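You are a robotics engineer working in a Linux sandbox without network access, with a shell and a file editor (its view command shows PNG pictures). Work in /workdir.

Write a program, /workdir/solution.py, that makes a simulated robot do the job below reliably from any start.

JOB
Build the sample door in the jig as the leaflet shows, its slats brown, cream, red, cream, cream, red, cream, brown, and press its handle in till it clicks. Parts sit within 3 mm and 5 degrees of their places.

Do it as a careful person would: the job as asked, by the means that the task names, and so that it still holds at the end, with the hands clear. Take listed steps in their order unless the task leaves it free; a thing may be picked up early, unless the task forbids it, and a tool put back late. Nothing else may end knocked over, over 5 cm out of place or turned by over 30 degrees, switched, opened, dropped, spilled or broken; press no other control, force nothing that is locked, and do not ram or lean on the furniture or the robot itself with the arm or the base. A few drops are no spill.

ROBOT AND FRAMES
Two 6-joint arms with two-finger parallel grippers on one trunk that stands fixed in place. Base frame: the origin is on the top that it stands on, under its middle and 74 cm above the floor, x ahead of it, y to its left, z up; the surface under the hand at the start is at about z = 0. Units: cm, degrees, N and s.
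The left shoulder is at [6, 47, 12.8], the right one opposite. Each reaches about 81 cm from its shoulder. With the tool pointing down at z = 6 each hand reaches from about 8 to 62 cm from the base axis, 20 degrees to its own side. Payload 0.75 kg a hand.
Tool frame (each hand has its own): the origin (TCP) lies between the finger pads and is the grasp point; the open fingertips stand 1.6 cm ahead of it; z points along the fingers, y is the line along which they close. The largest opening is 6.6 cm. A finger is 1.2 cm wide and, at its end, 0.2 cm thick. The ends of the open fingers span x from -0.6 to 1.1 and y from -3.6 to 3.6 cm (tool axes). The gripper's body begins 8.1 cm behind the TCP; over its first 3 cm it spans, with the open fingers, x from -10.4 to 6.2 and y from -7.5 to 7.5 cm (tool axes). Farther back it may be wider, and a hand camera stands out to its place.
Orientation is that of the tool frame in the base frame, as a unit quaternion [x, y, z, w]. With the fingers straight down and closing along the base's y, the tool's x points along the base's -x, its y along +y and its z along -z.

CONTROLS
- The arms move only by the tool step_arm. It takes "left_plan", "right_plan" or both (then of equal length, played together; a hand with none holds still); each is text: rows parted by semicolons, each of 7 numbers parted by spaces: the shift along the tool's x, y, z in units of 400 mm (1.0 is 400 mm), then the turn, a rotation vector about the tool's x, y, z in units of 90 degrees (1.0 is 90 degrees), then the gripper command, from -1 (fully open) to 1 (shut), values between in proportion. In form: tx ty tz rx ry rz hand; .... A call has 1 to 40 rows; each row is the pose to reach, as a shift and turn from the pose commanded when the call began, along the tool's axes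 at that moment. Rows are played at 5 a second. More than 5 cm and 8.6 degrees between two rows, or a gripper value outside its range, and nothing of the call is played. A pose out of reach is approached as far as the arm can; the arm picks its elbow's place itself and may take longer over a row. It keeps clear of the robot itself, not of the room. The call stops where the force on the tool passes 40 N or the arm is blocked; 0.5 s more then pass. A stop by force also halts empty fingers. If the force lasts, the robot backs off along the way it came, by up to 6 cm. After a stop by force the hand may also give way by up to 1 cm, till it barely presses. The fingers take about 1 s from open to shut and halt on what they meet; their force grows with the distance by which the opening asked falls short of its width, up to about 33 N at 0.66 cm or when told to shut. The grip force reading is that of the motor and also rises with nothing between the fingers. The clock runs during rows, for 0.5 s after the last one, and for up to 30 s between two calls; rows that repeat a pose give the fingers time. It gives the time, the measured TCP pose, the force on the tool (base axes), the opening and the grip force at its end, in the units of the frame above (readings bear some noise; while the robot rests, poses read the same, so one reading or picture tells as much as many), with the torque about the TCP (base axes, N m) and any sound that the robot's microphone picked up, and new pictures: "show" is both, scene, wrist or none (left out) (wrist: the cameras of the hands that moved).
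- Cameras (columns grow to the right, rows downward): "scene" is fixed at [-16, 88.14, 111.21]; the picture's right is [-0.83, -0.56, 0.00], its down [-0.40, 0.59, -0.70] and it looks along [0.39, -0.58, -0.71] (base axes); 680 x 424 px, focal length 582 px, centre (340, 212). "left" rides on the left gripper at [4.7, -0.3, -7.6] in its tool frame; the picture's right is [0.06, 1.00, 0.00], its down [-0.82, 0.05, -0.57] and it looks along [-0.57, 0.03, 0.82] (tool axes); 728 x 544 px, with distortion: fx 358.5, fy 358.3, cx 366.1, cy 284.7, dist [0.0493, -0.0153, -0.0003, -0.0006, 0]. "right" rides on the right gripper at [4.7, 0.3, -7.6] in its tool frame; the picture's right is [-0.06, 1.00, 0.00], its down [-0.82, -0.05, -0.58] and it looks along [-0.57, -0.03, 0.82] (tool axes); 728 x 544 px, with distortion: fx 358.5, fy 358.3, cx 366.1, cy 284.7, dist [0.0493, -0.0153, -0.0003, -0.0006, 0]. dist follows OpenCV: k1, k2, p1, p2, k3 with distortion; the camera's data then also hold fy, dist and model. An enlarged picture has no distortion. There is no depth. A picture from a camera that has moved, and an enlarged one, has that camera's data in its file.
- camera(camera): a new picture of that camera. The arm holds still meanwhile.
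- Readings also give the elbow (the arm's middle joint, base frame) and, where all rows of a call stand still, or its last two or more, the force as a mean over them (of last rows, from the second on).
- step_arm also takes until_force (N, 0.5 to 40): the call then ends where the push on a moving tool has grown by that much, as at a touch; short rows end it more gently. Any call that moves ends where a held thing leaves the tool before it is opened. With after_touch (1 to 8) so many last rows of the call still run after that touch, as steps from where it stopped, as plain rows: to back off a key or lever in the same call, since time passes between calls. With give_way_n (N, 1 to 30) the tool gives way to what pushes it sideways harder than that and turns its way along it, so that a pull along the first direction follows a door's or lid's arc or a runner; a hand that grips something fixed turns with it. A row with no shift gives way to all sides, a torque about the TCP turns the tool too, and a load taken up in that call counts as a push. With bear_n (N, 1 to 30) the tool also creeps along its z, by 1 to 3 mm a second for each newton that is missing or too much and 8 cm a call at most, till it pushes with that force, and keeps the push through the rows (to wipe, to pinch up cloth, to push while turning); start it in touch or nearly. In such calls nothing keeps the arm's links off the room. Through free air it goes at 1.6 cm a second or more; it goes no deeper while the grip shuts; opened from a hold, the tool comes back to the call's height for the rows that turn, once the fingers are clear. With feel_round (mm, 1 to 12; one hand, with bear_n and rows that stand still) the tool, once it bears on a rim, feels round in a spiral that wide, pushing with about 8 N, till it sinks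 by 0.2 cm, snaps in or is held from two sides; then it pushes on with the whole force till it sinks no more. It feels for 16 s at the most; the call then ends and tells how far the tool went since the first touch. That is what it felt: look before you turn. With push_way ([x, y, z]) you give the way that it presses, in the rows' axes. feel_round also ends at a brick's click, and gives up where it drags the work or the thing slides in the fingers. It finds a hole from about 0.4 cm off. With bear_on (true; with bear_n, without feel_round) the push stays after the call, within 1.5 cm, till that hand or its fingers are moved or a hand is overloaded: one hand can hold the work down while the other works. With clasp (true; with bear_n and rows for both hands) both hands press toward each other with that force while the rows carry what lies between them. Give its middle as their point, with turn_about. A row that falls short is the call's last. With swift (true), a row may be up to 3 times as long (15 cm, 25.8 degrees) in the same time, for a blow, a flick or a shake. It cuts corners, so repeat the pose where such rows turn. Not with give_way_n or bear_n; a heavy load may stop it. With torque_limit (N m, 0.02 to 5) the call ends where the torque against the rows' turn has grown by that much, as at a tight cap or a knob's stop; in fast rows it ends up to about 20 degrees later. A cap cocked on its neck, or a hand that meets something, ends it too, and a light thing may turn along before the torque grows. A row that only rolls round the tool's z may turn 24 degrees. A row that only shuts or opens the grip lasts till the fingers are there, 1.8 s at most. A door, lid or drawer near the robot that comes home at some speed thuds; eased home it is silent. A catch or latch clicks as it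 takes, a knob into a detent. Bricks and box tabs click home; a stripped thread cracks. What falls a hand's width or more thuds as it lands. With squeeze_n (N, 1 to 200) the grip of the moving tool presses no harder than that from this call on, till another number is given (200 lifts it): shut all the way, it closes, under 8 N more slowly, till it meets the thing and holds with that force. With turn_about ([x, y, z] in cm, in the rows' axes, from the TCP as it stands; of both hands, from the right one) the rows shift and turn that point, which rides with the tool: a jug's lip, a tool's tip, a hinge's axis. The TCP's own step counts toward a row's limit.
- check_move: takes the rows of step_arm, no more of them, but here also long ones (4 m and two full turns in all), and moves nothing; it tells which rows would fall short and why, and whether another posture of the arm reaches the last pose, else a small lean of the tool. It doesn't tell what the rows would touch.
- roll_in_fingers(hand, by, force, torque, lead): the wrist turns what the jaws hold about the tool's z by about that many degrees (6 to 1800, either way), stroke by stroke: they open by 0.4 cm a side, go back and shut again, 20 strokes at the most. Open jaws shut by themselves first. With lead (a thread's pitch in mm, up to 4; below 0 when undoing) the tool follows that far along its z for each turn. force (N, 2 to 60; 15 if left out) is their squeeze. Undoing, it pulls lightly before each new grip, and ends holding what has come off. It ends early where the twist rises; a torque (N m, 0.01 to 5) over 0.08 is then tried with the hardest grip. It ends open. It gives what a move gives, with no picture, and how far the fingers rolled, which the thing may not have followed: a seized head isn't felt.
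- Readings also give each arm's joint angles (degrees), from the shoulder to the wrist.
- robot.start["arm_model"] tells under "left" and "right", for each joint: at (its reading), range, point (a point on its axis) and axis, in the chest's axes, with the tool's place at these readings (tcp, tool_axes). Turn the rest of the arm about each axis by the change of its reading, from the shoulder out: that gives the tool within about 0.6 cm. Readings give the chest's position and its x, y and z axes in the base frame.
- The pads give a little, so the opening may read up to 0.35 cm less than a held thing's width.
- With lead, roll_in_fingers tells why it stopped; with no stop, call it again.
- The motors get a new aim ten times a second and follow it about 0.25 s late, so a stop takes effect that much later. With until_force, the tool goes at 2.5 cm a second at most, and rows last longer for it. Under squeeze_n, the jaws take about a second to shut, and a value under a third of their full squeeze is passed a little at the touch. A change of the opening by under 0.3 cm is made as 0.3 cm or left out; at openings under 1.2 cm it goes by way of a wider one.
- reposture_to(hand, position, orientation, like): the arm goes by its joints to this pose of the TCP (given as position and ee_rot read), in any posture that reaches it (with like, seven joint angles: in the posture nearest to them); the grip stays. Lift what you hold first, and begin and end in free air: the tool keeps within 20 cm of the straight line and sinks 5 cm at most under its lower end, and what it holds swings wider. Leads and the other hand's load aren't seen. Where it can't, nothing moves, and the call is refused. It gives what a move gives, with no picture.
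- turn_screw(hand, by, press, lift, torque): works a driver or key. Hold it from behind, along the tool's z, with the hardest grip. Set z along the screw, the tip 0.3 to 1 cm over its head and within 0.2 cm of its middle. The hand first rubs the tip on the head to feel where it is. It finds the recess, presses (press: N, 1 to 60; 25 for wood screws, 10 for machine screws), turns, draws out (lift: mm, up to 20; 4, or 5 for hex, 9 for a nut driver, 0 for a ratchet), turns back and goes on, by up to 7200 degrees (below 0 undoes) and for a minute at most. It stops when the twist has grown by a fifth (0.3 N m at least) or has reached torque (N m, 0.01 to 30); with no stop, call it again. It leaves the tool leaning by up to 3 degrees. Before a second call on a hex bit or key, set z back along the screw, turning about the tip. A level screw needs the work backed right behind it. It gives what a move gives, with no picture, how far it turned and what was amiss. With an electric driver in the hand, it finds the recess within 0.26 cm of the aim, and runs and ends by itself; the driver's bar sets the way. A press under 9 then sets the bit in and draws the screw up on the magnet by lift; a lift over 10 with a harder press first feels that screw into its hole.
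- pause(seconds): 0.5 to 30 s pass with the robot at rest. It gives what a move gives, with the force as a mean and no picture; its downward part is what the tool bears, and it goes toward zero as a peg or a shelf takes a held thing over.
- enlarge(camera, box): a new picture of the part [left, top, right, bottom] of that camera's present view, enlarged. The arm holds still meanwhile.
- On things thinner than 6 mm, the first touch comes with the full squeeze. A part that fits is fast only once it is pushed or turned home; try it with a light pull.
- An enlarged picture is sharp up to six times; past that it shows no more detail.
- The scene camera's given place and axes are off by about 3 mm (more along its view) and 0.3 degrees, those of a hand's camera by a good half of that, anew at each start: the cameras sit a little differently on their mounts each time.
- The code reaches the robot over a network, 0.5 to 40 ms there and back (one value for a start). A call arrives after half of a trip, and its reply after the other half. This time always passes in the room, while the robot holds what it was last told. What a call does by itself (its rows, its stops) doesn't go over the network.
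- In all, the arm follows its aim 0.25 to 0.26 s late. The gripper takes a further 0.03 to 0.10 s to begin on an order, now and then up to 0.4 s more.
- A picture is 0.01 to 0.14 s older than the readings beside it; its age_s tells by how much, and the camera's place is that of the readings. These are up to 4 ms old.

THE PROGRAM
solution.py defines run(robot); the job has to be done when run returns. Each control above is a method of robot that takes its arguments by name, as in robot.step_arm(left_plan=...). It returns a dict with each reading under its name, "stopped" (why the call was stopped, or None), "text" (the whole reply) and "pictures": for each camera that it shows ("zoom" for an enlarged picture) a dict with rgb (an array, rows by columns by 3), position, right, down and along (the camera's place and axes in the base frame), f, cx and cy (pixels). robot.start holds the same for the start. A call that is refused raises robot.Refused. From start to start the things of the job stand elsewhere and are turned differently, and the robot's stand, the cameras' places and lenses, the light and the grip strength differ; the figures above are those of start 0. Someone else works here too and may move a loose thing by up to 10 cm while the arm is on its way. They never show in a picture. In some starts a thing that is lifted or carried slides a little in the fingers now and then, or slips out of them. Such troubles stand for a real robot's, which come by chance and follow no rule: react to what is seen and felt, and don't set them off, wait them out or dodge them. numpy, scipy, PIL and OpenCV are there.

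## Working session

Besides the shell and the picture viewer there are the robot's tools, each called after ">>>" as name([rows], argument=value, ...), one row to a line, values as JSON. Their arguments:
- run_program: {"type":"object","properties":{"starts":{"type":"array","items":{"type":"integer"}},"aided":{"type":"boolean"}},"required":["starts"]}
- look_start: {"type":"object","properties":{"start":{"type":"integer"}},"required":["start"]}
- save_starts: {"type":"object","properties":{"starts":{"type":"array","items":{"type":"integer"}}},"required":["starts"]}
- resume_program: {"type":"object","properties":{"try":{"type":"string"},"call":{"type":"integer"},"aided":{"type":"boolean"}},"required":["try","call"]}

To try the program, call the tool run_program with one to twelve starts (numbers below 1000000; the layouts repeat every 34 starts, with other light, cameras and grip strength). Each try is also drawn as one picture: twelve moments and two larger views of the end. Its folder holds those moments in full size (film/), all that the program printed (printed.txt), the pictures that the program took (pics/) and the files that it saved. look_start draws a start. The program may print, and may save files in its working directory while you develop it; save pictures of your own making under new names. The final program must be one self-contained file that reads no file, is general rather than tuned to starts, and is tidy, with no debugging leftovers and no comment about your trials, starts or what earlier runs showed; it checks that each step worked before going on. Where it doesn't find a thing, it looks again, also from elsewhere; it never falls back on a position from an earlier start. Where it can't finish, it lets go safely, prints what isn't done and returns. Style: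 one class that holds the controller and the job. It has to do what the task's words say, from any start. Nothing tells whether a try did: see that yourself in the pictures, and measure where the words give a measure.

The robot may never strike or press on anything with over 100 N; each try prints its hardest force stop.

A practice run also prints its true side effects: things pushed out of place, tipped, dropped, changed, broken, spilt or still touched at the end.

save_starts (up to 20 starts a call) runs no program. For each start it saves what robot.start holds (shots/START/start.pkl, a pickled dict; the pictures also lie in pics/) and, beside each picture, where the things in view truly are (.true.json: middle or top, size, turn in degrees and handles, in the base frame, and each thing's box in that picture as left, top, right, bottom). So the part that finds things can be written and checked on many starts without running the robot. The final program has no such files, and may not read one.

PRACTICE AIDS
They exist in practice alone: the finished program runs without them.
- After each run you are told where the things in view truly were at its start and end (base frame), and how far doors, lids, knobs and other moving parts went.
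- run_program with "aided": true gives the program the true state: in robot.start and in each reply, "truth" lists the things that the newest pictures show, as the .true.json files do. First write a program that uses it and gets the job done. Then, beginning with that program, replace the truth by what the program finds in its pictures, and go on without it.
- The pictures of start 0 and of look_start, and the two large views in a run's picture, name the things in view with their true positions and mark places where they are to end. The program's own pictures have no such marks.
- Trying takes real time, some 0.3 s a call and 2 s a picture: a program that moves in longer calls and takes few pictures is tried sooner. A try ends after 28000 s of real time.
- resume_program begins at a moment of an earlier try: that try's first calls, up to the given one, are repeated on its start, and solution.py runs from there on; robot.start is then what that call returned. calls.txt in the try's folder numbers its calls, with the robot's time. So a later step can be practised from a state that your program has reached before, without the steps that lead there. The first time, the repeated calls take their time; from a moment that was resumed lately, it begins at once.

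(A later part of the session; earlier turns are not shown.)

```bash
cd /workdir; cat src/g_seat.py; cat dev/harness.py dev/edit.py dev/final.py
```

```text
    # ------------------------------------------------------------ seating a part

    def place_for(self, step):
        kind = STEPS[step][0]
        if kind == "stile":
            return self.jig.pose @ turn("z", 180 * step) @ shift(POCKET_MIDDLE, 0, POCKET_FLOOR + 12) @ turn("y", -90)
        below = DECK + sum(2 * SHAPES[kind].half[2] for kind, _ in STEPS[2:step])
        return self.jig.pose @ shift(0, 0, below + (HANDLE_RISE if kind == "handle" else SHAPES[kind].half[2]))

    def door_axes(self, position):
        return frame(position, self.jig.pose[:3, :3].T)

    def door_play(self, scale=1.0):
        """Puts the stiles and the upper bars in their places for a fit; gives them, the jig and the play they have."""
        parts, freedoms = self.built[:2] + self.built[2:][-2:], []
        for part in parts:
            part.pose = part.place
            if part.kind == "stile":
                about, play = (*part.place[:2, 3], POCKET_FLOOR), [0.03, 0.04, 0.05, 0.4 * scale, 0.4 * scale, 1]
            else:
                about, play = part.place[:3, 3], [0.1 * scale, 0.12 * scale, 0.03, 1, 0.1, 0.5]
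            freedoms.append(freedom([part], self.door_axes(about), play))
        return [self.jig, *parts], freedoms

    def mouth(self, part, place):
        """The frame in the middle of the opening that takes a part, as it was last seen."""
        if part.kind == "stile":
            return frame((*place[:2, 3], POCKET_TOP), [-place[:3, 2], np.cross(place[:3, 2], [0, 0, 1]), [0, 0, 1]])
        if part.kind == "handle":
            middle, along = carry(self.built[-1].pose, [(0, 0, 1.5)])[0], self.built[-1].pose[:3, 0]
        else:
            ends = [carry(stile.pose, [(12 * np.sign(stile.pose[2, 0]), 0, 1.2)])[0] for stile in self.built[:2]]
            middle, along = np.mean(ends, 0), ends[0] - ends[1]
        along = unit(along * (1, 1, 0)) * np.sign(along @ self.jig.pose[:3, 0])
        return frame(middle, [along, np.cross([0, 0, 1], along), [0, 0, 1]])

    def watch(self, part, seating, points):
        """Brings the held part over its place, and the other hand to where its camera sees these points."""
        hand, watcher = seating.hand, OTHER[seating.hand]
        side, rows = np.array([0, SIDE[watcher], 0]), [0, len(seating.joints) // 2, -1]
        toward, distance = 0.7 * side + (0, 0, 0.75), 26
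        if part.kind == "stile":
            toward, distance = side + (0, 0, 0.8), 24
        elif part.kind == "handle":
            toward, distance = 0.7 * side + (-0.35, 0, 0.6), 20
        avoid = [pair for joints in seating.joints[rows] for pair in self.arm_boxes(hand, joints, seating.grasp.width)]
        swept = [(pose, part.shape.bounds) for pose in seating.route[rows]]
        self.arms[watcher].opening = OPEN
        joints = self.viewpoint(watcher, points, toward, distance, avoid=avoid, glass=swept, without=self.built + [self.jig])
        if joints is None:
            raise Setback(f"there is no view of the {part.kind}'s place")
        with suppress(Setback):
            self.go(watcher, joints)
        self.go(hand, self.solve(hand, seating.route[0] @ inverse(part.grasp)))
        if abs(self.joints(watcher) - joints).max() > 4:
            self.go(watcher, joints)

    def sight_at_door(self, hand, points, leeway):
        pose = self.sight_held(hand, leeway, self.take_picture(OTHER[hand], points), *self.door_play())
        if pose is None:
            raise Setback(f"the {self.arms[hand].held.kind} isn't made out over the door")
        return pose

    def carry_through(self, hand, poses, pace=0.25):
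        """Takes the held part through these poses; False if the arm was stopped."""
        return self.glide(hand, np.array(poses) @ inverse(self.arms[hand].held.grasp), pace)

    def thread(self, part, seating):
        """Works the held part into its opening and sees that it is in.

        The fits are closer than the arms can aim. So the part comes in tilted, one corner first: that corner slides
        over the rim till it drops in and is caught by the far wall, which then guides the rest.
        """
        hand, way = seating.hand, ENTRIES.get(part.kind, ENTRIES["rail"])
        mouth = self.mouth(part, seating.place)
        upright = frame((0, 0, 0), (inverse(mouth) @ seating.place)[:3, :3].round().T)
        foot = shift(0, 0, abs(upright[2, :3]) @ -part.shape.bounds[0]) @ upright
        points = carry(mouth, way.sights)
        self.watch(part, seating, points)
        window = carry(mouth, corners(way.window))

        def poses(keys):
            along, across, up, pitch, roll = np.array(keys, float).T
            return (self.mouth(part, seating.place) @ shift(along, across, up) @ shift(*way.corner, 0) @ turn("y", pitch)
                    @ turn("x", -roll) @ shift(*-np.array(way.corner), 0) @ foot)

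        for attempt in range(4):
            self.sight_at_door(hand, window, 1.0)
            hover = poses([way.keys[0]])[0]
            self.carry_through(hand, [shift(0, 0, 0.8) @ hover, hover], 0.7)
            self.settle(hand, hover @ inverse(part.grasp))
            self.sight_at_door(hand, window, 0.3)
            self.carry_through(hand, poses(np.array(way.keys[1:]) * (1, 1 + 0.25 * attempt, 1, 1, 1)))
            pose = inverse(self.mouth(part, seating.place)) @ self.sight_at_door(hand, window, 0.6)
            ends = carry(pose @ inverse(foot), [(way.corner[0], 0, 0), (-way.corner[0], 0, 0)])
            self.trace("thread", attempt, ends.ravel(), step_of(pose @ inverse(foot))[3:])
            if ends[:, 2].max() < -way.depth and abs(ends[:, 1]).max() < 0.3:
                return
            self.glide(hand, [shift(0, 0, 1.6 - way.keys[-1][2]) @ self.tool(hand)], 0.5)
        raise Setback(f"the {part.kind} doesn't go in")

    def seat(self, part, seating):
        """Threads the held part in, lets it down and lets go of it.

        The lowest rail has to slide the last bit by itself and jams if it tilts, so the fingers leave it briskly and
        with hardly any play.
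        """
        hand, arm = seating.hand, self.arms[seating.hand]
        self.clicked, lowest = False, len(self.built) == 2
        self.thread(part, seating)
        if part.kind == "stile":
            foot = self.mouth(part, seating.place) @ shift(0, 0, POCKET_FLOOR - POCKET_TOP)
            self.carry_through(hand, [foot @ shift(out, 0, up) @ turn("y", -lean) @ inverse(foot) @ seating.place
                                      for out, up, lean in ((0.25, 3.2, 3), (0.25, 1.2, 3), (0.05, 0.6, 1), (0, 0, 0))], 0.4)
        elif part.kind != "handle":
            self.carry_through(hand, seating.route[-1:], 0.8)
        self.grip(hand, part.hold.width + (0.06 if lowest else 1.6 if part.kind == "stile" else 0.6))
        part.pose = part.place = seating.place
        part.hand, arm.held = hand, None
        self.built.append(part)
        free, away = self.retreat(part, self.tool(hand))
        self.glide(hand, [free], 3.6 if lowest else 0.9)
        arm.opening = OPEN
        self.glide(hand, [free, away])

    def sight_built(self, view, guesses):
        """Finds the newest part of the door in a view; gives how far its two ends stand over their places, or None."""
        part, fits = self.built.pop(), []
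        for guess in guesses:
            bodies, freedoms = self.door_play()
            seen = Record(shape=part.shape, pose=guess)
            play = [0.06, 0.15, 0.5, 0.5, 0.5, 1] if part.kind == "stile" else [0.05, 0.13, 0.5, 1.5, 2.5, 0.6]
            free = freedom([seen], self.door_axes(guess[:3, 3]), play)
            others = [other for other in self.things() if not among(other, bodies)]
            fit_edges([view], [seen, *bodies], others, [free, self.camera_freedom(view), *freedoms])
            ends = carry(seen.pose, part.shape.bounds * (1, 0, 0)) - carry(part.place, part.shape.bounds * (1, 0, 0))
            if seen.shown >= 10 and seen.found > 0.72 and ends[:, 2].min() > -0.4:
                fits.append(Record(merit=seen.found - 0.05 * (ends[:, 2].max() > 0.3), pose=seen.pose, camera=view.pose,
                                   heights=ends[:, 2]))
                if fits[-1].merit > 0.85:
                    break
        self.door_play()
        self.built.append(part)
        if not fits:
            return None
        best = max(fits, key=lambda fit: fit.merit)
        part.pose, view.pose = best.pose, best.camera
        return best.heights

    def hangs(self, part):
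        """The poses in which a part may have come to rest on its way down, lowest first."""
        about = self.door_axes(part.place[:3, 3])
        if part.kind in ("stile", "handle"):
            return [shift(0, 0, rise) @ part.place for rise in np.arange(0, 6 if part.kind == "stile" else 1, 0.9)]
        return [shift(0, 0, rise + abs(tilt) / 7.2) @ about @ turn("y", tilt) @ inverse(about) @ part.place
                for rise in np.arange(0, DOOR_TOP + 2.5 - about[2, 3], 1.3) for tilt in (0, 8, -8, 16, -16)]

    def press(self, part, point, travel):
        """Presses down on a point of a built part with shut fingers, till it clicks or stands firm."""
        touch = self.touching(part, point, np.outer([3.5, 1, -travel, -travel - 2.5], (0, 0, 1)))
        if touch is None:
            raise Setback(f"no hand gets at the {part.kind} to press it")
        (hand, tool, joints), force = touch, 33 if part.kind == "handle" and not self.clicked else 18
        self.arms[hand].opening = OPEN
        self.go(hand, joints[0], joints)
        view, on_part = self.take_picture(hand), inverse(part.pose) @ tool
        if self.sight_built(view, [part.pose]) is not None:
            tool = self.camera_pose(hand, view.read) @ inverse(view.pose) @ part.pose @ on_part
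        self.poise(hand, tool)
        resting, clicked, self.clicked = self.reading[hand + "_force"][2], self.clicked, False
        for down in np.arange(0, travel + 7, 0.5):
            went = self.glide(hand, [shift(0, 0, -down) @ tool], 0.25)
            push, sunk = abs(self.reading[hand + "_force"][2] - resting), tool[2, 3] - self.tool(hand)[2, 3]
            self.trace("press", down, push, sunk, self.clicked)
            if self.clicked or not went or push > force or sunk > travel + 1.2:
                break
        self.clicked |= clicked
        self.lift_off(hand, tool)

    def confirm(self):
        """Sees that the newest part sits in its place, and presses it down where it stands high or has to click."""
        part = self.built[-1]
        hand, presses, misses = part.hand, 0, 0
        heights = self.sight_built(self.take_picture(hand), [part.place])
        if heights is not None and heights.max() > 0.22 and part.kind != "handle":
            heights = None
        while presses < 5:
            if heights is not None:
                if heights.max() < (0.35 if presses else 0.22) and (self.clicked or part.kind != "handle"):
                    part.pose, self.confirmed = part.place, len(self.built)
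                    return
                top = part.pose[:3, 3] + (0, 0, abs(part.place[2, :3]) @ part.shape.half)
                if part.kind not in ("stile", "handle"):
                    top += part.pose[:3, 0] * np.clip(10 * (heights[1] - heights[0]), -4.5, 4.5)
                self.press(part, top, max(top[2] - part.place[2, 3] - abs(part.place[2, :3]) @ part.shape.half, 0))
                presses += 1
            points = carry(part.pose, corners(part.shape.bounds + [[-1], [1]]))
            view = self.look_from(hand, points, (-1, 0.5 * SIDE[hand], 0.6), 26, without=self.built + [self.jig])
            heights = view and self.sight_built(view, self.hangs(part))
            if heights is None:
                hand, misses = OTHER[hand], misses + 1
            if misses >= 4:
                self.forget(self.built.pop(), part.place[:3, 3], 14)
                raise Setback(f"the {part.kind} isn't in the door")
        raise Stuck(f"the {part.kind} doesn't go home")

    def sight_leans(self, views):
        """Fits the door and its jig in these views; gives how far each stile's top is off its place, in the jig's axes."""
        bodies, freedoms = self.door_play(2.5)
        others = [other for other in self.things() if not among(other, bodies)]
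        if views:
            fit_edges(views, bodies, others, [*map(self.camera_freedom, views), *freedoms])
        if not views or self.jig.shown < 40 or min(body.found for body in bodies[:3]) < 0.6:
            raise Setback("the door isn't made out in its jig")
        offs = [(stile.pose - stile.place) @ (11 * stile.place[2, 0], 0, 0, 1) for stile in self.built[:2]]
        return (np.array(offs) @ self.jig.pose)[:, :2]

    def straighten(self, number, lean):
        """Takes a leaning stile by its top and sets it upright, which takes the bars along."""
        stile, hand, opening = self.built[number], HANDS[number], 4.0
        tools = np.array([stile.place @ grasp.pose for grasp in grasps_for("stile")
                          if grasp.side == 2 and grasp.spot * stile.place[2, 0] > 7])
        joints = self.solve(hand, tools @ shift(0, 0, -np.array([7, 3, 0]))[:, None])
        gaps = self.gap_meter(hand, self.room([stile]), opening)(joints).reshape(3, -1).min(0)
        merit = np.minimum(slack(joints).min(0), 20) + 10 * tools[:, 2, 0] - 100 * (gaps < 0.5)
        if merit.max() < 12:
            raise Setback("no hand gets at the leaning stile")
        self.go(hand, joints[0, merit.argmax()], joints[:, merit.argmax()])
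        views = [self.take_picture(hand), self.take_picture(OTHER[hand])]
        self.sight_leans(views)
        tool = self.camera_pose(hand, views[0].read) @ inverse(views[0].pose) @ tools[merit.argmax()]
        self.arms[hand].opening = opening
        try:
            if not self.glide(hand, [tool @ shift(0, 0, -4), tool], 0.9) or self.settle(hand, tool) > 0.4:
                raise Setback(f"the {hand} hand doesn't get to the leaning stile")
            self.grip(hand, 0)
            across = self.sight_leans([self.take_picture(eye) for eye in HANDS])[number, 1]
            self.trace("straighten", lean, across, self.tool(hand)[:3, 3])
            self.settle(hand, shift(*self.jig.pose[:3, :2] @ (-0.9 * lean[0], -0.9 * across)) @ self.tool(hand), 0.05)
            self.trace("moved", self.tool(hand)[:3, 3])
        finally:
            self.grip(hand, opening)
            self.glide(hand, [tool @ shift(0, 0, -7)])

    def square(self):
        """Measures how upright the stiles stand, since the jig leaves them and the bars some play, and sets them right."""
        points = carry(self.jig.pose, corners(box(12, 2, (3, DOOR_TOP))))
        for attempt in range(6):
            try:
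                views = [self.look_from(hand, points, (-1, 0.7 * SIDE[hand], 0.7), 33, without=self.built + [self.jig])
                         for hand in HANDS]
                leans = self.sight_leans([view for view in views if view])
                self.trace("leans", leans.ravel())
< truncated lines 255-289 >
... a tight spot by the straight line that leaves it the most room."""
        arm, tool = self.arms[hand], self.tool(hand)
        gaps = self.gap_meter(hand, self.room() + self.other_arm(hand), held=arm.held)
        if gaps(self.joints(hand))[0] > 2:
            return
        up, back, options = np.array([0, 0, 1.0]), -tool[:3, 2], []
        for way in [up] if arm.held else [back, unit(back + up)]:
            for far in (2, 4, 6):
                joints = self.solve(hand, shift(*np.outer(way, np.linspace(0.5, far, 8))) @ tool)
                if slack(joints).min() > 0:
                    options.append((np.minimum(gaps(joints), 2.5).sum() + (way is back), shift(*way * far) @ tool))
        if options:
            if arm.adrift:
                self.anchor(hand)
            self.glide(hand, [max(options, key=lambda option: option[0])[1]], 0.8)

    def recover(self):
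        """After a setback: notes a part that has left the hand, and gets both hands into free air."""
        hand = self.holder()
        if hand:
            self.grip(hand, 0)
            part = self.arms[hand].held
            if self.width(hand) < part.hold.width - 0.45:
                self.arms[hand].held = None
                self.forget(part, self.tool(hand)[:3, 3], 14)
        for hand in sorted(HANDS, key=lambda hand: self.arms[hand].held is not None):
            self.withdraw(hand)

    def finish(self):
        """Lays down what is still held and takes both hands away from the door."""
        for hand in HANDS:
            with suppress(Setback):
                self.withdraw(hand)
                if self.arms[hand].held:
                    self.put_down(hand)
            with suppress(Setback):
                self.go(hand, PARKED[hand])

    def build(self):
        tries = Counter()
        try:
            self.survey()
            while self.confirmed < len(STEPS):
                tries[self.confirmed] += 1
                if tries[self.confirmed] > 45:
                    raise Stuck(f"the {STEPS[self.confirmed][0]} can't be brought into its place")
                try:
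                    self.advance()
                except (Setback, self.robot.Refused) as trouble:
                    print(f"Part {self.confirmed + 1}: {trouble}.")
                    tries[self.confirmed] += 2
                    with suppress(Setback):
                        self.recover()
            print("The door is built and its handle has clicked in.")
            self.square()
        except (Setback, Stuck) as trouble:
            left = ", ".join(f"{stuff} {kind}" for kind, stuff in STEPS[self.confirmed:])
            print(f"Not done: {trouble}." + (f" Not in place: {left}." if left else ""))
        self.finish()

    def trace(self, *args):
        pass


def run(robot):
    DoorBuilder(robot).build()
import sys,os,time,pickle,builtins,traceback,numpy as np
sys.path.insert(0,'/workdir/dev')
import build
np.set_printoptions(suppress=True,linewidth=220,precision=2)
class Wrap:
    def __init__(s,robot):
        s._r=robot; s.start=robot.start; s.Refused=robot.Refused; s.n=0; s.calls=[]; s.truth=robot.start.get('truth'); s.time=0; s.real=0
    def __getattr__(s,name):
        f=getattr(s._r,name)
        def call(**k):
            t=time.time(); r=f(**k); s.n+=1; s.real+=time.time()-t; s.time=r.get('time_s',s.time)
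            if r.get('truth'): s.truth=r['truth']
            s.calls.append((s.n,name,k,{a:b for a,b in r.items() if a!='pictures'})); return r
        return call
LOG=None
def log(*a):
    global LOG
    LOG=LOG or open('dev.txt','w'); builtins.print(*a,file=LOG,flush=True)
def truth_things(w):
    t=w.truth
    return t['things'] if isinstance(t,dict) else t
def parts_from_truth(M,things):
    out=[]; fx=[]
    for t in things:
        n=t['name']; x,y,z=t['centre']; T=M.shift(x,y,0)@M.turn('z',t['yaw'])
        if n=='leaflet':
            fx=[(T@M.turn('z',180)@M.shift(0,9.6,0)@M.turn('x',27),M.box(21.5,(-15,0.2),(0,30))),(np.eye(4),M.box((x+10,100),100,(0,100)))]; continue
        kind='slat' if 'slat' in n else 'slotted rail' if 'slotted' in n else 'rail' if 'rail' in n else 'stile' if 'stile' in n else 'handle'
        sh=M.SHAPES[kind]
        T=T@M.shift(0,0,sh.half[2]) if kind not in('stile','handle') else T@M.shift(0,0,.95)@M.turn('z',90)@M.turn('x',-90) if kind=='stile' else T@M.shift(0,0,.68)@M.turn('x',92)
        out.append(M.Record(kind=kind,wood=n.split()[0] if kind=='slat' else 'brass' if kind=='handle' else 'oak',shape=sh,pose=T))
    return out,fx
def places(M,jig):
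    out=[('stile','oak',jig@M.turn('z',a)@M.shift(M.POCKET_MIDDLE,0,12.82)@M.turn('y',-90)) for a in(0,180)]; z=3.
    for k,w in[('rail','oak')]+[('slat',w) for w in'walnut maple cherry maple'.split()]+[('rail','oak')]+[('slat',w) for w in'maple cherry maple walnut'.split()]+[('slotted rail','oak')]:
        h=M.SHAPES[k].half[2]; out.append((k,w,jig@M.shift(0,0,z+h))); z+=2*h
    return out+[('handle','brass',jig@M.shift(0,0,z+1.05))]
import cv2,show
def instrument(M,w):
    """logs fits and steps"""
    fit=M.fit_edges; M.NFIT=0; os.makedirs('fits',exist_ok=True)
    def fit_edges(views,bodies,others,freedoms,*a,**k):
        M.NFIT+=1; tones=[v.tone for v in views]
        if M.SAVE:
            big=[{k:v.__dict__.pop(k) for k in('tone','tints','edges','free') if k in v.__dict__} for v in views]
            blob=pickle.dumps((views,bodies,others,freedoms))
            for v,t in zip(views,big): v.__dict__.update(t)
        t=time.time(); r=fit(views,bodies,others,freedoms,*a,**k)
        log(f'  fit {M.NFIT} call {w.n}',' '.join(f'{b.shown:.0f}:{b.found:.2f}' for b in bodies),'|',' '.join(str(f.step) for f in freedoms[:M.NSTEP]),'%.1fs'%(time.time()-t))
        fresh=M.LASTFIT!=w.n; M.LASTFIT=w.n
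        if M.SAVE and fresh and bodies[0].found<0.8 and bodies[0].shown>0: open(f'fits/{M.NFIT:03d}.pkl','wb').write(blob)
        if M.SAVE and (fresh or bodies[0].found>0.6): cv2.imwrite(f'fits/{M.NFIT:03d}.jpg',np.hstack([cv2.resize(show.overlay(M,v,bodies,others),(728,544)) for v in views]))
        return r
    M.fit_edges=fit_edges; M.SAVE=True; M.NSTEP=3; M.LASTFIT=-1
    def wrap(name,after=None):
        f=getattr(M.DoorBuilder,name)
        def g(s,*a,**k):
            if not after: log(name,[x if isinstance(x,str) else getattr(x,'kind','') for x in a if isinstance(x,str) or hasattr(x,'kind')],'call',w.n,'t',w.time,'real',round(w.real))
            n=w.n; r=f(s,*a,**k)
            if after: after(s,r,w.n-n,*a)
            return r
        setattr(M.DoorBuilder,name,g)
    for n in('inspect','examine','drag','pick','hand_over','watch','confirm','press','put_down','finish','straighten','square','step_aside'): wrap(n)
    M.DoorBuilder.trace=lambda s,*a: log('  trace',*[np.round(x,2) if isinstance(x,(float,list,np.ndarray)) else x for x in a])
    M.print=lambda *a: (log('PRINT',*a),builtins.print(*a))
    wrap('sight_built',lambda s,r,n,*a: log('  heights',r))
    adv=M.DoorBuilder.advance
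    def advance(s):
        checkpoint(s,w,str(w.n),quiet=True); log('STEP',len(s.built),s.holder(),'call',w.n,'t',w.time)
        if s.confirmed>=getattr(M,'STOP',99): raise RuntimeError('enough')
        adv(s)
    M.DoorBuilder.advance=advance
    def settled(s,r,n,h,tool,*a): d,an=M.apart(s.tool(h),tool); log(f'  settle {h[0]} {r:.2f} n={n} {d:.2f} {an:.2f}')
    wrap('settle',settled)
    wrap('grip',lambda s,r,n,h,o: log(f'  grip {h[0]} {o:.1f} -> {s.width(h)} F {s.reading[h+"_grip_force"]} n={n}'))
    def sent(s,r,n,h,*a):
        if not r: log('  STOP',h,'call',w.n,s.read_joints(h).round(),s.tool(h)[:3,3].round(),s.reading['stopped'],[l for l in s.reading['text'].split('\n') if l and not l.startswith(('left_','right_','chest','time','stops so far')) and 'joints allow a turn' not in l])
        else:
            l=[l for l in s.reading['text'].split('\n') if l and not l.startswith(('left_','right_','chest','time','stops so far')) and 'joints allow a turn' not in l]
            if l: log('  note',l)
    wrap('send',sent)
def checkpoint(d,w,name,extra=None,quiet=False):
    for a in d.arms.values(): a.lens.rgb=a.lens.tone=None
    st={k:v for k,v in d.__dict__.items() if k not in('robot','reading','probe','start','survey')}; pickle.dump((st,extra,w.n),open(f'ck_{name}.pkl','wb'))
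    if not quiet: log('CHECKPOINT',name,'call',w.n)
def restore(d,path):
    st,extra,n=pickle.load(open(path,'rb')); d.__dict__.update(st); return extra
def true_parts(M,st):
    import json
    return parts_from_truth(M,json.load(open(f'/workdir/shots/{st%34}/pics/000_scene.true.json'))['things'])[0]
def compare(M,d,T):
    out=[]; used=set(); E=[]
    for t in T:
        stuff={'walnut':'brown','maple':'cream','cherry':'red'}.get(t.wood,t.wood)
        p=min(d.loose,key=lambda p:M.length(p.pose[:2,3]-t.pose[:2,3]),default=None); e=p.pose[:2,3]-t.pose[:2,3] if p else np.array([99,99])
        if M.length(e)>4: out.append(f'MISSED {t.kind} {stuff} {t.pose[:2,3]}'); continue
        used.add(id(p)); E.append([*e,p.rank])
        if (p.kind,p.stuff)!=(t.kind,stuff): out.append(f'WRONG {t.kind} {stuff} as {p.kind} {p.stuff} {t.pose[:2,3]} r{p.rank:.2f}')
        elif p.kind in('stile','handle') and p.pose[:3,2]@t.pose[:3,2]<0: out.append(f'FLIP {p.kind}')
    out+=[f'EXTRA {p.kind} {p.stuff} {p.pose[:2,3]} r{p.rank:.2f}' for p in d.loose if id(p) not in used]
    E=np.array(E).reshape(-1,3); m=np.median(E[:,:2],0)
    return f'offset {m} worst {M.length(E[:,:2]-m).max(initial=0):.1f} minrank {E[:,2].min(initial=9):.2f} '+'; '.join(out)
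def keep_views(M):
    f=M.DoorBuilder.take_picture; V=[]
    def g(s,*a,**k):
        v=f(s,*a,**k); V.append(M.Record(**{a:b for a,b in v.__dict__.items() if a!='tone'})); return v
    M.DoorBuilder.take_picture=g; return V
def droppy(M,w,st,p):
    rnd=np.random.default_rng(st+int(time.time())%1000*1000); play,note,follow=M.DoorBuilder.play,M.DoorBuilder.note_hold,M.DoorBuilder.follow; S={'left':None,'n':set()}
    def note_hold(s,hand,part,*a):
        note(s,hand,part,*a); step=len(s.built)
        S['left']=rnd.uniform(3,45) if step not in S['n'] and rnd.random()<p*(1 if part.kind=='slat' else 1.6) else None
    def f(s,hand,way):
        S['on']=True
        try: return follow(s,hand,way)
        finally: S['on']=False
    def g(s,hand,joints):
        arm=s.arms[hand]
        if not(S.get('on') and arm.held and S['left']): return play(s,hand,joints)
        P=np.vstack([s.tool(hand)[:3,3],M.link_poses(s.shoulder(hand),joints)[2][:,:3,3]]); c=np.cumsum(M.length(np.diff(P,axis=0)))
        if c[-1]<S['left']: S['left']-=c[-1]; return play(s,hand,joints)
        k=int(np.searchsorted(c,S['left']))+1; S['left']=None; S['n'].add(len(s.built))
        play(s,hand,joints[:k]); T=s.tool(hand)@arm.held.grasp
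        log('  DROP',arm.held.kind,'call',w.n,T[:3,3].round(),T[:3,0].round(1),'jig',s.jig.pose[:2,3].round())
        s.grip(hand,6.6); s.send(hand,[arm.aim]*3)
        if abs(s.tool(hand)[2,1])>.75: s.send(hand,[arm.aim@M.shift(0,0,-2.5)]*3)
        s.grip(hand,0); return False
    M.DoorBuilder.play,M.DoorBuilder.note_hold,M.DoorBuilder.follow=g,note_hold,f
def main(M,robot,resume=None,save=True,tweak=None,drop=0):
    w=Wrap(robot); instrument(M,w); M.SAVE=save; st=int(os.getcwd().split('start')[-1].split('_')[0])
    if drop: droppy(M,w,st,drop)
    try:
        if resume:
            ck=pickle.load(open(f'/workdir/runs/{resume[0]}/ck_{resume[1]}.pkl','rb')); d=M.DoorBuilder.__new__(M.DoorBuilder); d.__dict__.update(ck[0]); d.robot=w; d.reading=robot.start; w.n=ck[2]; d.survey=lambda:None
            upgrade(M,d)
            if tweak: tweak(d)
        else:
            d=M.DoorBuilder(w); sv=d.survey
            def survey(): sv(); log('SURVEY',w.time,d.jig.pose[:2,3],compare(M,d,true_parts(M,st)),list(d.fixtures))
            d.survey=survey
        d.build()
    except Exception: log(traceback.format_exc())
    log('end',w.time,round(w.real)); pickle.dump(w.calls,open('calls.pkl','wb'))
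def upgrade(M,d):
    for t in d.things()+[a.held for a in d.arms.values() if a.held]: t.shape=M.SHAPES[t.kind]
    d.__dict__.setdefault('confirmed',len(d.built)); d.__dict__.setdefault('clicked',False); d.__dict__.setdefault('surveyed',True); d.__dict__.setdefault('failed_grasps',[])
    d.disturbed=bool(d.disturbed)
    for t in d.things()+[a.held for a in d.arms.values() if a.held]: t.__dict__.setdefault('examined',False)
    for a in d.arms.values():
        if a.held:
            a.held.__dict__.setdefault('in_hand',a.held.grasp); a.held.hold.__dict__.setdefault('margin',1); a.held.hold.__dict__.setdefault('middle',M.grasps_for(a.held.kind)[0].middle)
"""edit.py: reads stdin with blocks '@@ file' followed by defs; replaces same-named defs (top level or methods) or appends."""
import sys,re,ast,textwrap
def spans(text):
    out={}; L=text.splitlines(True)
    starts=[(i,m) for i,l in enumerate(L) if (m:=re.match(r'^(    )?def (\w+)',l))]
    top=None
    for i,m in starts:
        ind=len(m.group(1) or '')
        if ind==4:
            k=i
            while k>=0 and not re.match(r'^(def|class) ',L[k]): k-=1
            if k>=0 and L[k].startswith('def'): continue
        j=i+1
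        while j<len(L) and (not L[j].strip() or len(L[j])-len(L[j].lstrip())>ind): j+=1
        while not L[j-1].strip(): j-=1
        out[(ind,m.group(2))]=(i,j)
    return out,L
import glob
for block in re.split(r'^@@ *',sys.stdin.read(),flags=re.M)[1:]:
    head,body=block.split('\n',1); head=head.split(); S,B=spans(body); after=head[0] if head else None
    if after=='delete':
        for name in head[1:]:
            for f in sorted(glob.glob('/workdir/src/*.py')):
                s,L=spans(open(f).read())
                for k in[(0,name),(4,name)]:
                    if k in s:
                        a,b=s[k]
                        while a>0 and not L[a-1].strip(): a-=1
                        open(f,'w').write(''.join(L[:a]+L[b:])); print('deleted',name)
        continue
    for key,(i,j) in sorted(S.items(),key=lambda t:t[1]):
        new=B[i:j]; done=False
        for f in sorted(glob.glob('/workdir/src/*.py')):
            s,L=spans(open(f).read())
            if key in s: a,b=s[key]; open(f,'w').write(''.join(L[:a]+new+L[b:])); done=True; break
        if not done:
            for f in sorted(glob.glob('/workdir/src/*.py')):
                s,L=spans(open(f).read())
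                if (key[0],after) in s: a,b=s[(key[0],after)]; open(f,'w').write(''.join(L[:b]+['\n']*(1 if key[0] else 2)+new+L[b:])); done=True; break
        if not done: print('NOT PLACED',key)
        after=key[1]
import sys,re; sys.path.insert(0,'/workdir/dev'); import build
s=build.source()
s=s.replace('''
    def trace(self, *args):
        pass
''','')
s=''.join(l for l in s.splitlines(True) if 'self.trace(' not in l)
assert 'trace' not in s
open('/workdir/solution.py','w').write(s); compile(s,'solution.py','exec'); print(len(s.splitlines()),'lines')
```

```bash
cd /workdir; sed -n 245,295p src/g_seat.py; cat dev/lg.sh dev/ck.py dev/pics.py dev/forces.py; cat solution.py
```

```text
    def square(self):
        """Measures how upright the stiles stand, since the jig leaves them and the bars some play, and sets them right."""
        points = carry(self.jig.pose, corners(box(12, 2, (3, DOOR_TOP))))
        for attempt in range(6):
            try:
                views = [self.look_from(hand, points, (-1, 0.7 * SIDE[hand], 0.7), 33, without=self.built + [self.jig])
                         for hand in HANDS]
                leans = self.sight_leans([view for view in views if view])
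                self.trace("leans", leans.ravel())
                worst = length(leans).argmax()
                if length(leans[worst]) < 0.16 + 0.01 * attempt:
                    print(f"The tops of the stiles are within {10 * length(leans[worst]):.1f} mm of their places.")
                    return
                self.straighten(worst, leans[worst])
            except Setback as trouble:
                print(f"Squaring the door: {trouble}.")
        raise Stuck("the door isn't seen to stand upright")

    # ------------------------------------------------------------ the job

    def advance(self):
        """Does the next thing that the next part needs: picking it up, handing it over, seating it or checking it."""
        step, hand = len(self.built), self.holder()
        if self.confirmed < step:
            return self.confirm()
        place = self.place_for(step)
        if hand is None and not self.surveyed:
            self.search_bench(lambda: not self.missing(), 14)
            self.surveyed = True
        if hand is None:
            return self.make_room() or self.take(*STEPS[step], place)
        part = self.arms[hand].held
        self.sight_held(hand, 1.0)
        if (part.kind, part.stuff) != STEPS[step]:
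            return self.put_down(hand)
        grasp = self.true_grasp(part)
        seatings = self.good_seatings(hand, part, place, [grasp])
        if seatings:
            return self.seat(part, seatings[0])
        plan = self.plan_handover(hand, part, grasp, place) or self.plan_relay(hand, part, grasp, place)
        return self.hand_over(hand, *plan) if plan else self.put_down(hand)

    def withdraw(self, hand):
        """Backs a hand out of a tight spot by the straight line that leaves it the most room."""
        arm, tool = self.arms[hand], self.tool(hand)
        gaps = self.gap_meter(hand, self.room() + self.other_arm(hand), held=arm.held)
        if gaps(self.joints(hand))[0] > 2:
            return
        up, back, options = np.array([0, 0, 1.0]), -tool[:3, 2], []
        for way in [up] if arm.held else [back, unit(back + up)]:
#!/bin/bash
# lg.sh run [from call] [to call] : compact log
grep -v "^  fit\|^  settle\|^  grip\|stops so far: [0-9]*, the hardest at [0-9]* N'\]$" /workdir/runs/$1/dev.txt | cut -c1-230 | sed -e 's/ real [0-9]*//' | awk '/^STEP/{printf "\n%s |",$0;next}{gsub(/ t [0-9.]+/,"");printf " %s;",$0}'; echo
import pickle,numpy as np,sys,glob
sys.path.insert(0,'/workdir/dev'); import build,harness; M=build.load()
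np.set_printoptions(suppress=True,precision=2,linewidth=200)
def calls(run): return pickle.load(open(f'/workdir/runs/{run}/calls.pkl','rb'))
def load(run,n):
    ck=pickle.load(open(f'/workdir/runs/{run}/ck_{n}.pkl','rb')); d=M.DoorBuilder.__new__(M.DoorBuilder); d.__dict__.update(ck[0])
    d.reading=reading(run,n); harness.upgrade(M,d)
    return d
def reading(run,n): return [r for m,name,k,r in calls(run) if m<=n and 'left_position' in r][-1]
import json,cv2,show
def pictures(run):
    F=sorted(f for f in glob.glob(f'/workdir/runs/{run}/pics/*.png') if not f.split('/')[-1].startswith('000_')); F.sort(key=lambda f:int(f.split('/')[-1].split('_')[0]))
    C=[(n,k['camera'],name) for n,name,k,r in calls(run) if name in('camera','enlarge')]
    assert len(F)==len(C),(len(F),len(C))
    return {n:(h,f) for (n,h,_),f in zip(C,F)}
def view_at(d,run,n,P=None,C=None):
    h,f=(P or pictures(run))[n]; j=json.load(open(f[:-4]+'.json')); j['rgb']=cv2.imread(f)[...,::-1].copy()
    d.reading=[r for m,name,k,r in (C or calls(run)) if m<=n and 'left_position' in r][-1]
    class R:
        camera=staticmethod(lambda camera:dict(pictures={camera:j}))
    d.robot=R; return d.take_picture(h)
import sys; sys.path.insert(0,'/workdir/dev')
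from ck import *
run=sys.argv[1]; P=pictures(run); want=[int(a) for a in sys.argv[3:]]
if len(want)==2 and want[1]<0: want=[n for n in P if want[0]<=n<=-want[1]]
ims=[]
for n in want:
    h,f=P[n]; im=cv2.resize(cv2.imread(f),(480,360)); cv2.putText(im,f'{n} {h}',(2,14),0,.5,(0,0,0),3); cv2.putText(im,f'{n} {h}',(2,14),0,.5,(0,255,255),1); ims.append(im)
c=3 if len(ims)<=9 else 4
while len(ims)%c: ims.append(0*ims[0])
cv2.imwrite(sys.argv[2],np.vstack([np.hstack(ims[i:i+c]) for i in range(0,len(ims),c)])); print(want)
"""forces.py NNN [limit]: calls with a large force, with the step they belong to"""
import sys,re; sys.path.insert(0,'/workdir/dev')
from ck import *
limit=float(sys.argv[2]) if len(sys.argv)>2 else 12
for path in sorted(glob.glob(f'/workdir/runs/{sys.argv[1]}*')):
    run=path.split('/')[-1]; steps=[(int(m[3]),m[1]+m[2]) for l in open(path+'/dev.txt',errors='ignore') if (m:=re.match(r"(\w+) (\[.*\]) call (\d+)",l))]
    out={}
    for n,name,k,r in calls(run):
        if 'left_force' not in r: continue
        F=[np.linalg.norm(r[h+'_force']) for h in M.HANDS]
        if max(F)>limit:
            s=[x for x in steps if x[0]<n][-1:] or [(0,'survey')]; key=s[0][1].replace("'",'')+str(s[0][0])
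            if key not in out or max(F)>max(out[key][1:]): out[key]=(n,*F)
    print(run[4:],' '.join(f'{k}@{n}:{a:.0f}/{b:.0f}' for k,(n,a,b) in out.items()))
import sys; sys.path.insert(0,'/workdir/dev')
from harness import *
M=build.load()
def run(robot): main(M,robot)
```

```bash
cd /workdir; dev/lg.sh 043_start111 | tail -n 150 | cut -c1-200 | head -n 110
```

```text
 step_aside ['right'] call 5; step_aside ['left'] call 24; SURVEY 109.2 [41.19 -4.7 ] offset [0.19 0.29] worst 0.3 minrank 0.94 FLIP stile ['leaflet', 'stand'];
STEP 0 None call 57 t 109.2 | inspect ['stile'] call 57;
STEP 0 None call 60 t 116.4 | pick ['stile'] call 60;
STEP 0 right call 69 t 131.5 | watch ['stile'] call 70;   trace thread 0 [ 1.25  0.02 -2.35 -1.95  0.08 -2.48] [-0.43 -2.32 -1.15];
STEP 1 None call 86 t 157.4 | confirm [] call 86;   heights [0. 0.];
STEP 1 None call 87 t 157.4 | pick ['stile'] call 87;
STEP 1 right call 100 t 176.3 | watch ['stile'] call 101;   trace thread 0 [ 1.09  0.49  0.04 -2.11  0.52 -0.1 ] [ 1.19 -2.42 -0.49];   trace thread 1 [ 1.2   0.01 -2.32 -2.    0.01 -2.45] [-0.91 -2.2
STEP 2 None call 127 t 211.8 | confirm [] call 127;   heights [-0.06 -0.06];
STEP 2 None call 128 t 211.8 | pick ['rail'] call 128;
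STEP 2 right call 137 t 228.9 | hand_over ['right'] call 138; step_aside ['left'] call 138;
STEP 2 left call 154 t 254.6 | watch ['rail'] call 155;   trace thread 0 [ 7.85  0.03 -1.65 -8.15  0.03 -1.76] [-0.47 -0.38  0.01];
STEP 3 None call 169 t 279.1 | confirm [] call 169;   heights [ 0.   -0.03];
STEP 3 None call 170 t 279.1 | pick ['slat'] call 170; PRINT Part 4: the slat isn't where it was.;
STEP 3 None call 175 t 292.7 | examine [] call 177;   trace locate slat 1.36 0 147.0 0.99 0.96 [0.97 0.97 0.97] [45.86 36.48  0.7 ] [ 0.   -0.04  1.  ];   trace locate slat 1.36 0 147.0 0.99 0.96 [0.9
STEP 3 left call 194 t 321.6 | hand_over ['left'] call 195;
STEP 3 right call 209 t 339.6 | watch ['slat'] call 210;   trace thread 0 [ 7.93 -0.04 -1.54 -8.07 -0.03 -1.42] [-0.86  0.45 -0.03];
STEP 4 None call 224 t 367.2 | confirm [] call 224;   heights [-0.08  0.  ];
STEP 4 None call 225 t 367.2 | pick ['slat'] call 225;
STEP 4 left call 233 t 381.7 | hand_over ['left'] call 234; step_aside ['right'] call 234;
STEP 4 right call 248 t 404.5 | watch ['slat'] call 249;   trace thread 0 [ 8.   -0.05 -1.8  -8.   -0.29 -1.48] [-0.69  1.15  0.88];
STEP 5 None call 264 t 432.0 | confirm [] call 264;   heights [-0.1  -0.05];
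STEP 5 None call 265 t 432.0 | pick ['slat'] call 265;
STEP 5 left call 275 t 451.8 | hand_over ['left'] call 276; step_aside ['right'] call 276;
STEP 5 right call 290 t 474.2 | watch ['slat'] call 291;   trace thread 0 [ 8.11  0.04 -1.68 -7.89  0.   -1.47] [1.18 0.75 0.13];
STEP 6 None call 307 t 502.4 | confirm [] call 307;   heights [0.   0.02];
STEP 6 None call 308 t 502.4 | pick ['slat'] call 308;
STEP 6 left call 320 t 521.8 | hand_over ['left'] call 321; step_aside ['right'] call 321;
STEP 6 right call 335 t 545.9 | watch ['slat'] call 336;   trace thread 0 [ 7.96  0.04 -1.69 -8.03 -0.08 -1.37] [1.79 1.15 0.39];
STEP 7 None call 350 t 571.7 | confirm [] call 350;   heights [-0.14 -0.13];
STEP 7 None call 351 t 571.7 | pick ['rail'] call 351; step_aside ['right'] call 351;
STEP 7 left call 364 t 596.9 | hand_over ['left'] call 365;
STEP 7 right call 380 t 618.9 | watch ['rail'] call 381;   trace thread 0 [ 8.1  -0.07 -1.73 -7.9  -0.09 -1.55] [-0.57  0.64  0.07];
STEP 8 None call 396 t 641.3 | confirm [] call 396;   heights [ 0.04 -0.03];
STEP 8 None call 397 t 641.3 | inspect ['slat'] call 397;
STEP 8 None call 399 t 646.0 | pick ['slat'] call 399;
STEP 8 left call 409 t 659.7 | hand_over ['left'] call 410;
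STEP 8 right call 423 t 675.8 | watch ['slat'] call 424;   trace thread 0 [ 8.1   0.06 -1.49 -7.9   0.01 -1.4 ] [0.52 0.34 0.15];
STEP 9 None call 438 t 701.6 | confirm [] call 438;   heights [-0.27 -0.23];
STEP 9 None call 439 t 701.6 | pick ['slat'] call 439; step_aside ['right'] call 439;
STEP 9 left call 452 t 727.9 | hand_over ['left'] call 453;
STEP 9 right call 466 t 741.3 | watch ['slat'] call 467;   trace thread 0 [ 8.34  0.04 -1.62 -7.65 -0.09 -1.25] [-0.71  1.32  0.49];
STEP 10 None call 483 t 765.2 | confirm [] call 483;   heights [-0.02 -0.03];
STEP 10 None call 484 t 765.2 | inspect ['slat'] call 484;
STEP 10 None call 488 t 776.6 | pick ['slat'] call 488;
STEP 10 right call 502 t 790.7 | hand_over ['right'] call 503;
STEP 10 left call 517 t 807.8 | watch ['slat'] call 518;   trace thread 0 [ 7.61 -0.02 -1.27 -8.39 -0.02 -1.34] [ 0.06 -0.27  0.01];
STEP 11 None call 532 t 827.7 | confirm [] call 532;   heights [-0.06 -0.05];
STEP 11 None call 533 t 827.7 | pick ['slat'] call 533;
STEP 11 left call 546 t 846.2 | hand_over ['left'] call 547;   STOP left call 548 [ -39.   -1.  121.  -18.   59. -121.] [28. 23.  8.] stopped in row 4 (left hand): the held thing left the tool; the co
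STEP 11 None call 549 t 848.5 | examine [] call 552;   trace locate slat 1.38 0 138.0 0.99 0.95 [0.96 0.91 0.97] [30.74 23.04  0.71] [0.01 0.   1.  ];   trace locate slat 1.37 0 138.0 1.0 0.96 [0.96 0
STEP 11 left call 564 t 874.8 | hand_over ['left'] call 565; PRINT Part 12: the slat isn't made out in the left hand.;
STEP 11 left call 573 t 889.5 | hand_over ['left'] call 574; PRINT Part 12: the slat isn't made out in the left hand.;
STEP 11 left call 581 t 899.0 | hand_over ['left'] call 582; PRINT Part 12: the slat isn't made out in the left hand.;
STEP 11 left call 589 t 905.9 | hand_over ['left'] call 590; PRINT Part 12: the slat isn't made out in the left hand.;
STEP 11 left call 597 t 912.4 | hand_over ['left'] call 598; PRINT Part 12: the slat isn't made out in the left hand.;
STEP 11 left call 605 t 918.8 | hand_over ['left'] call 606; step_aside ['right'] call 606;
STEP 11 left call 609 t 928.4 | hand_over ['left'] call 610; PRINT Part 12: the slat isn't made out in the left hand.;
STEP 11 left call 617 t 937.4 | hand_over ['left'] call 618; step_aside ['right'] call 618; PRINT Part 12: the slat isn't made out in the left hand.;
STEP 11 left call 626 t 950.5 | hand_over ['left'] call 627; PRINT Part 12: the slat isn't made out in the left hand.;
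STEP 11 left call 634 t 958.4 | hand_over ['left'] call 635; PRINT Part 12: the slat isn't made out in the left hand.;
STEP 11 left call 642 t 966.5 | hand_over ['left'] call 643; step_aside ['right'] call 643;
STEP 11 left call 646 t 974.5 | hand_over ['left'] call 647;
STEP 11 left call 649 t 978.2 | put_down ['left'] call 650; step_aside ['right'] call 650;   STOP left call 655 [ -83.   27.  119.   73.   80. -148.] [29. 17.  6.] stopped in row 6 (left hand): the fo
STEP 11 left call 658 t 997.0 | put_down ['left'] call 659;   STOP left call 664 [ -6.  41.  87. -22. 108. 157.] [37. 37.  3.] stopped in row 10 (left hand): the force on the tool passed its limit at 
STEP 11 left call 667 t 1014.4 | put_down ['left'] call 668;   STOP left call 672 [ -64.   18.  135. -125.   47.  151.] [14.  4.  4.] stopped in row 9 (left hand): the force on the tool passed its lim
STEP 11 left call 675 t 1024.6 | put_down ['left'] call 676;   STOP left call 681 [ -23.   38.   93.   31.  103. -157.] [39. 44.  3.] stopped in row 9 (left hand): the force on the tool passed its lim
```

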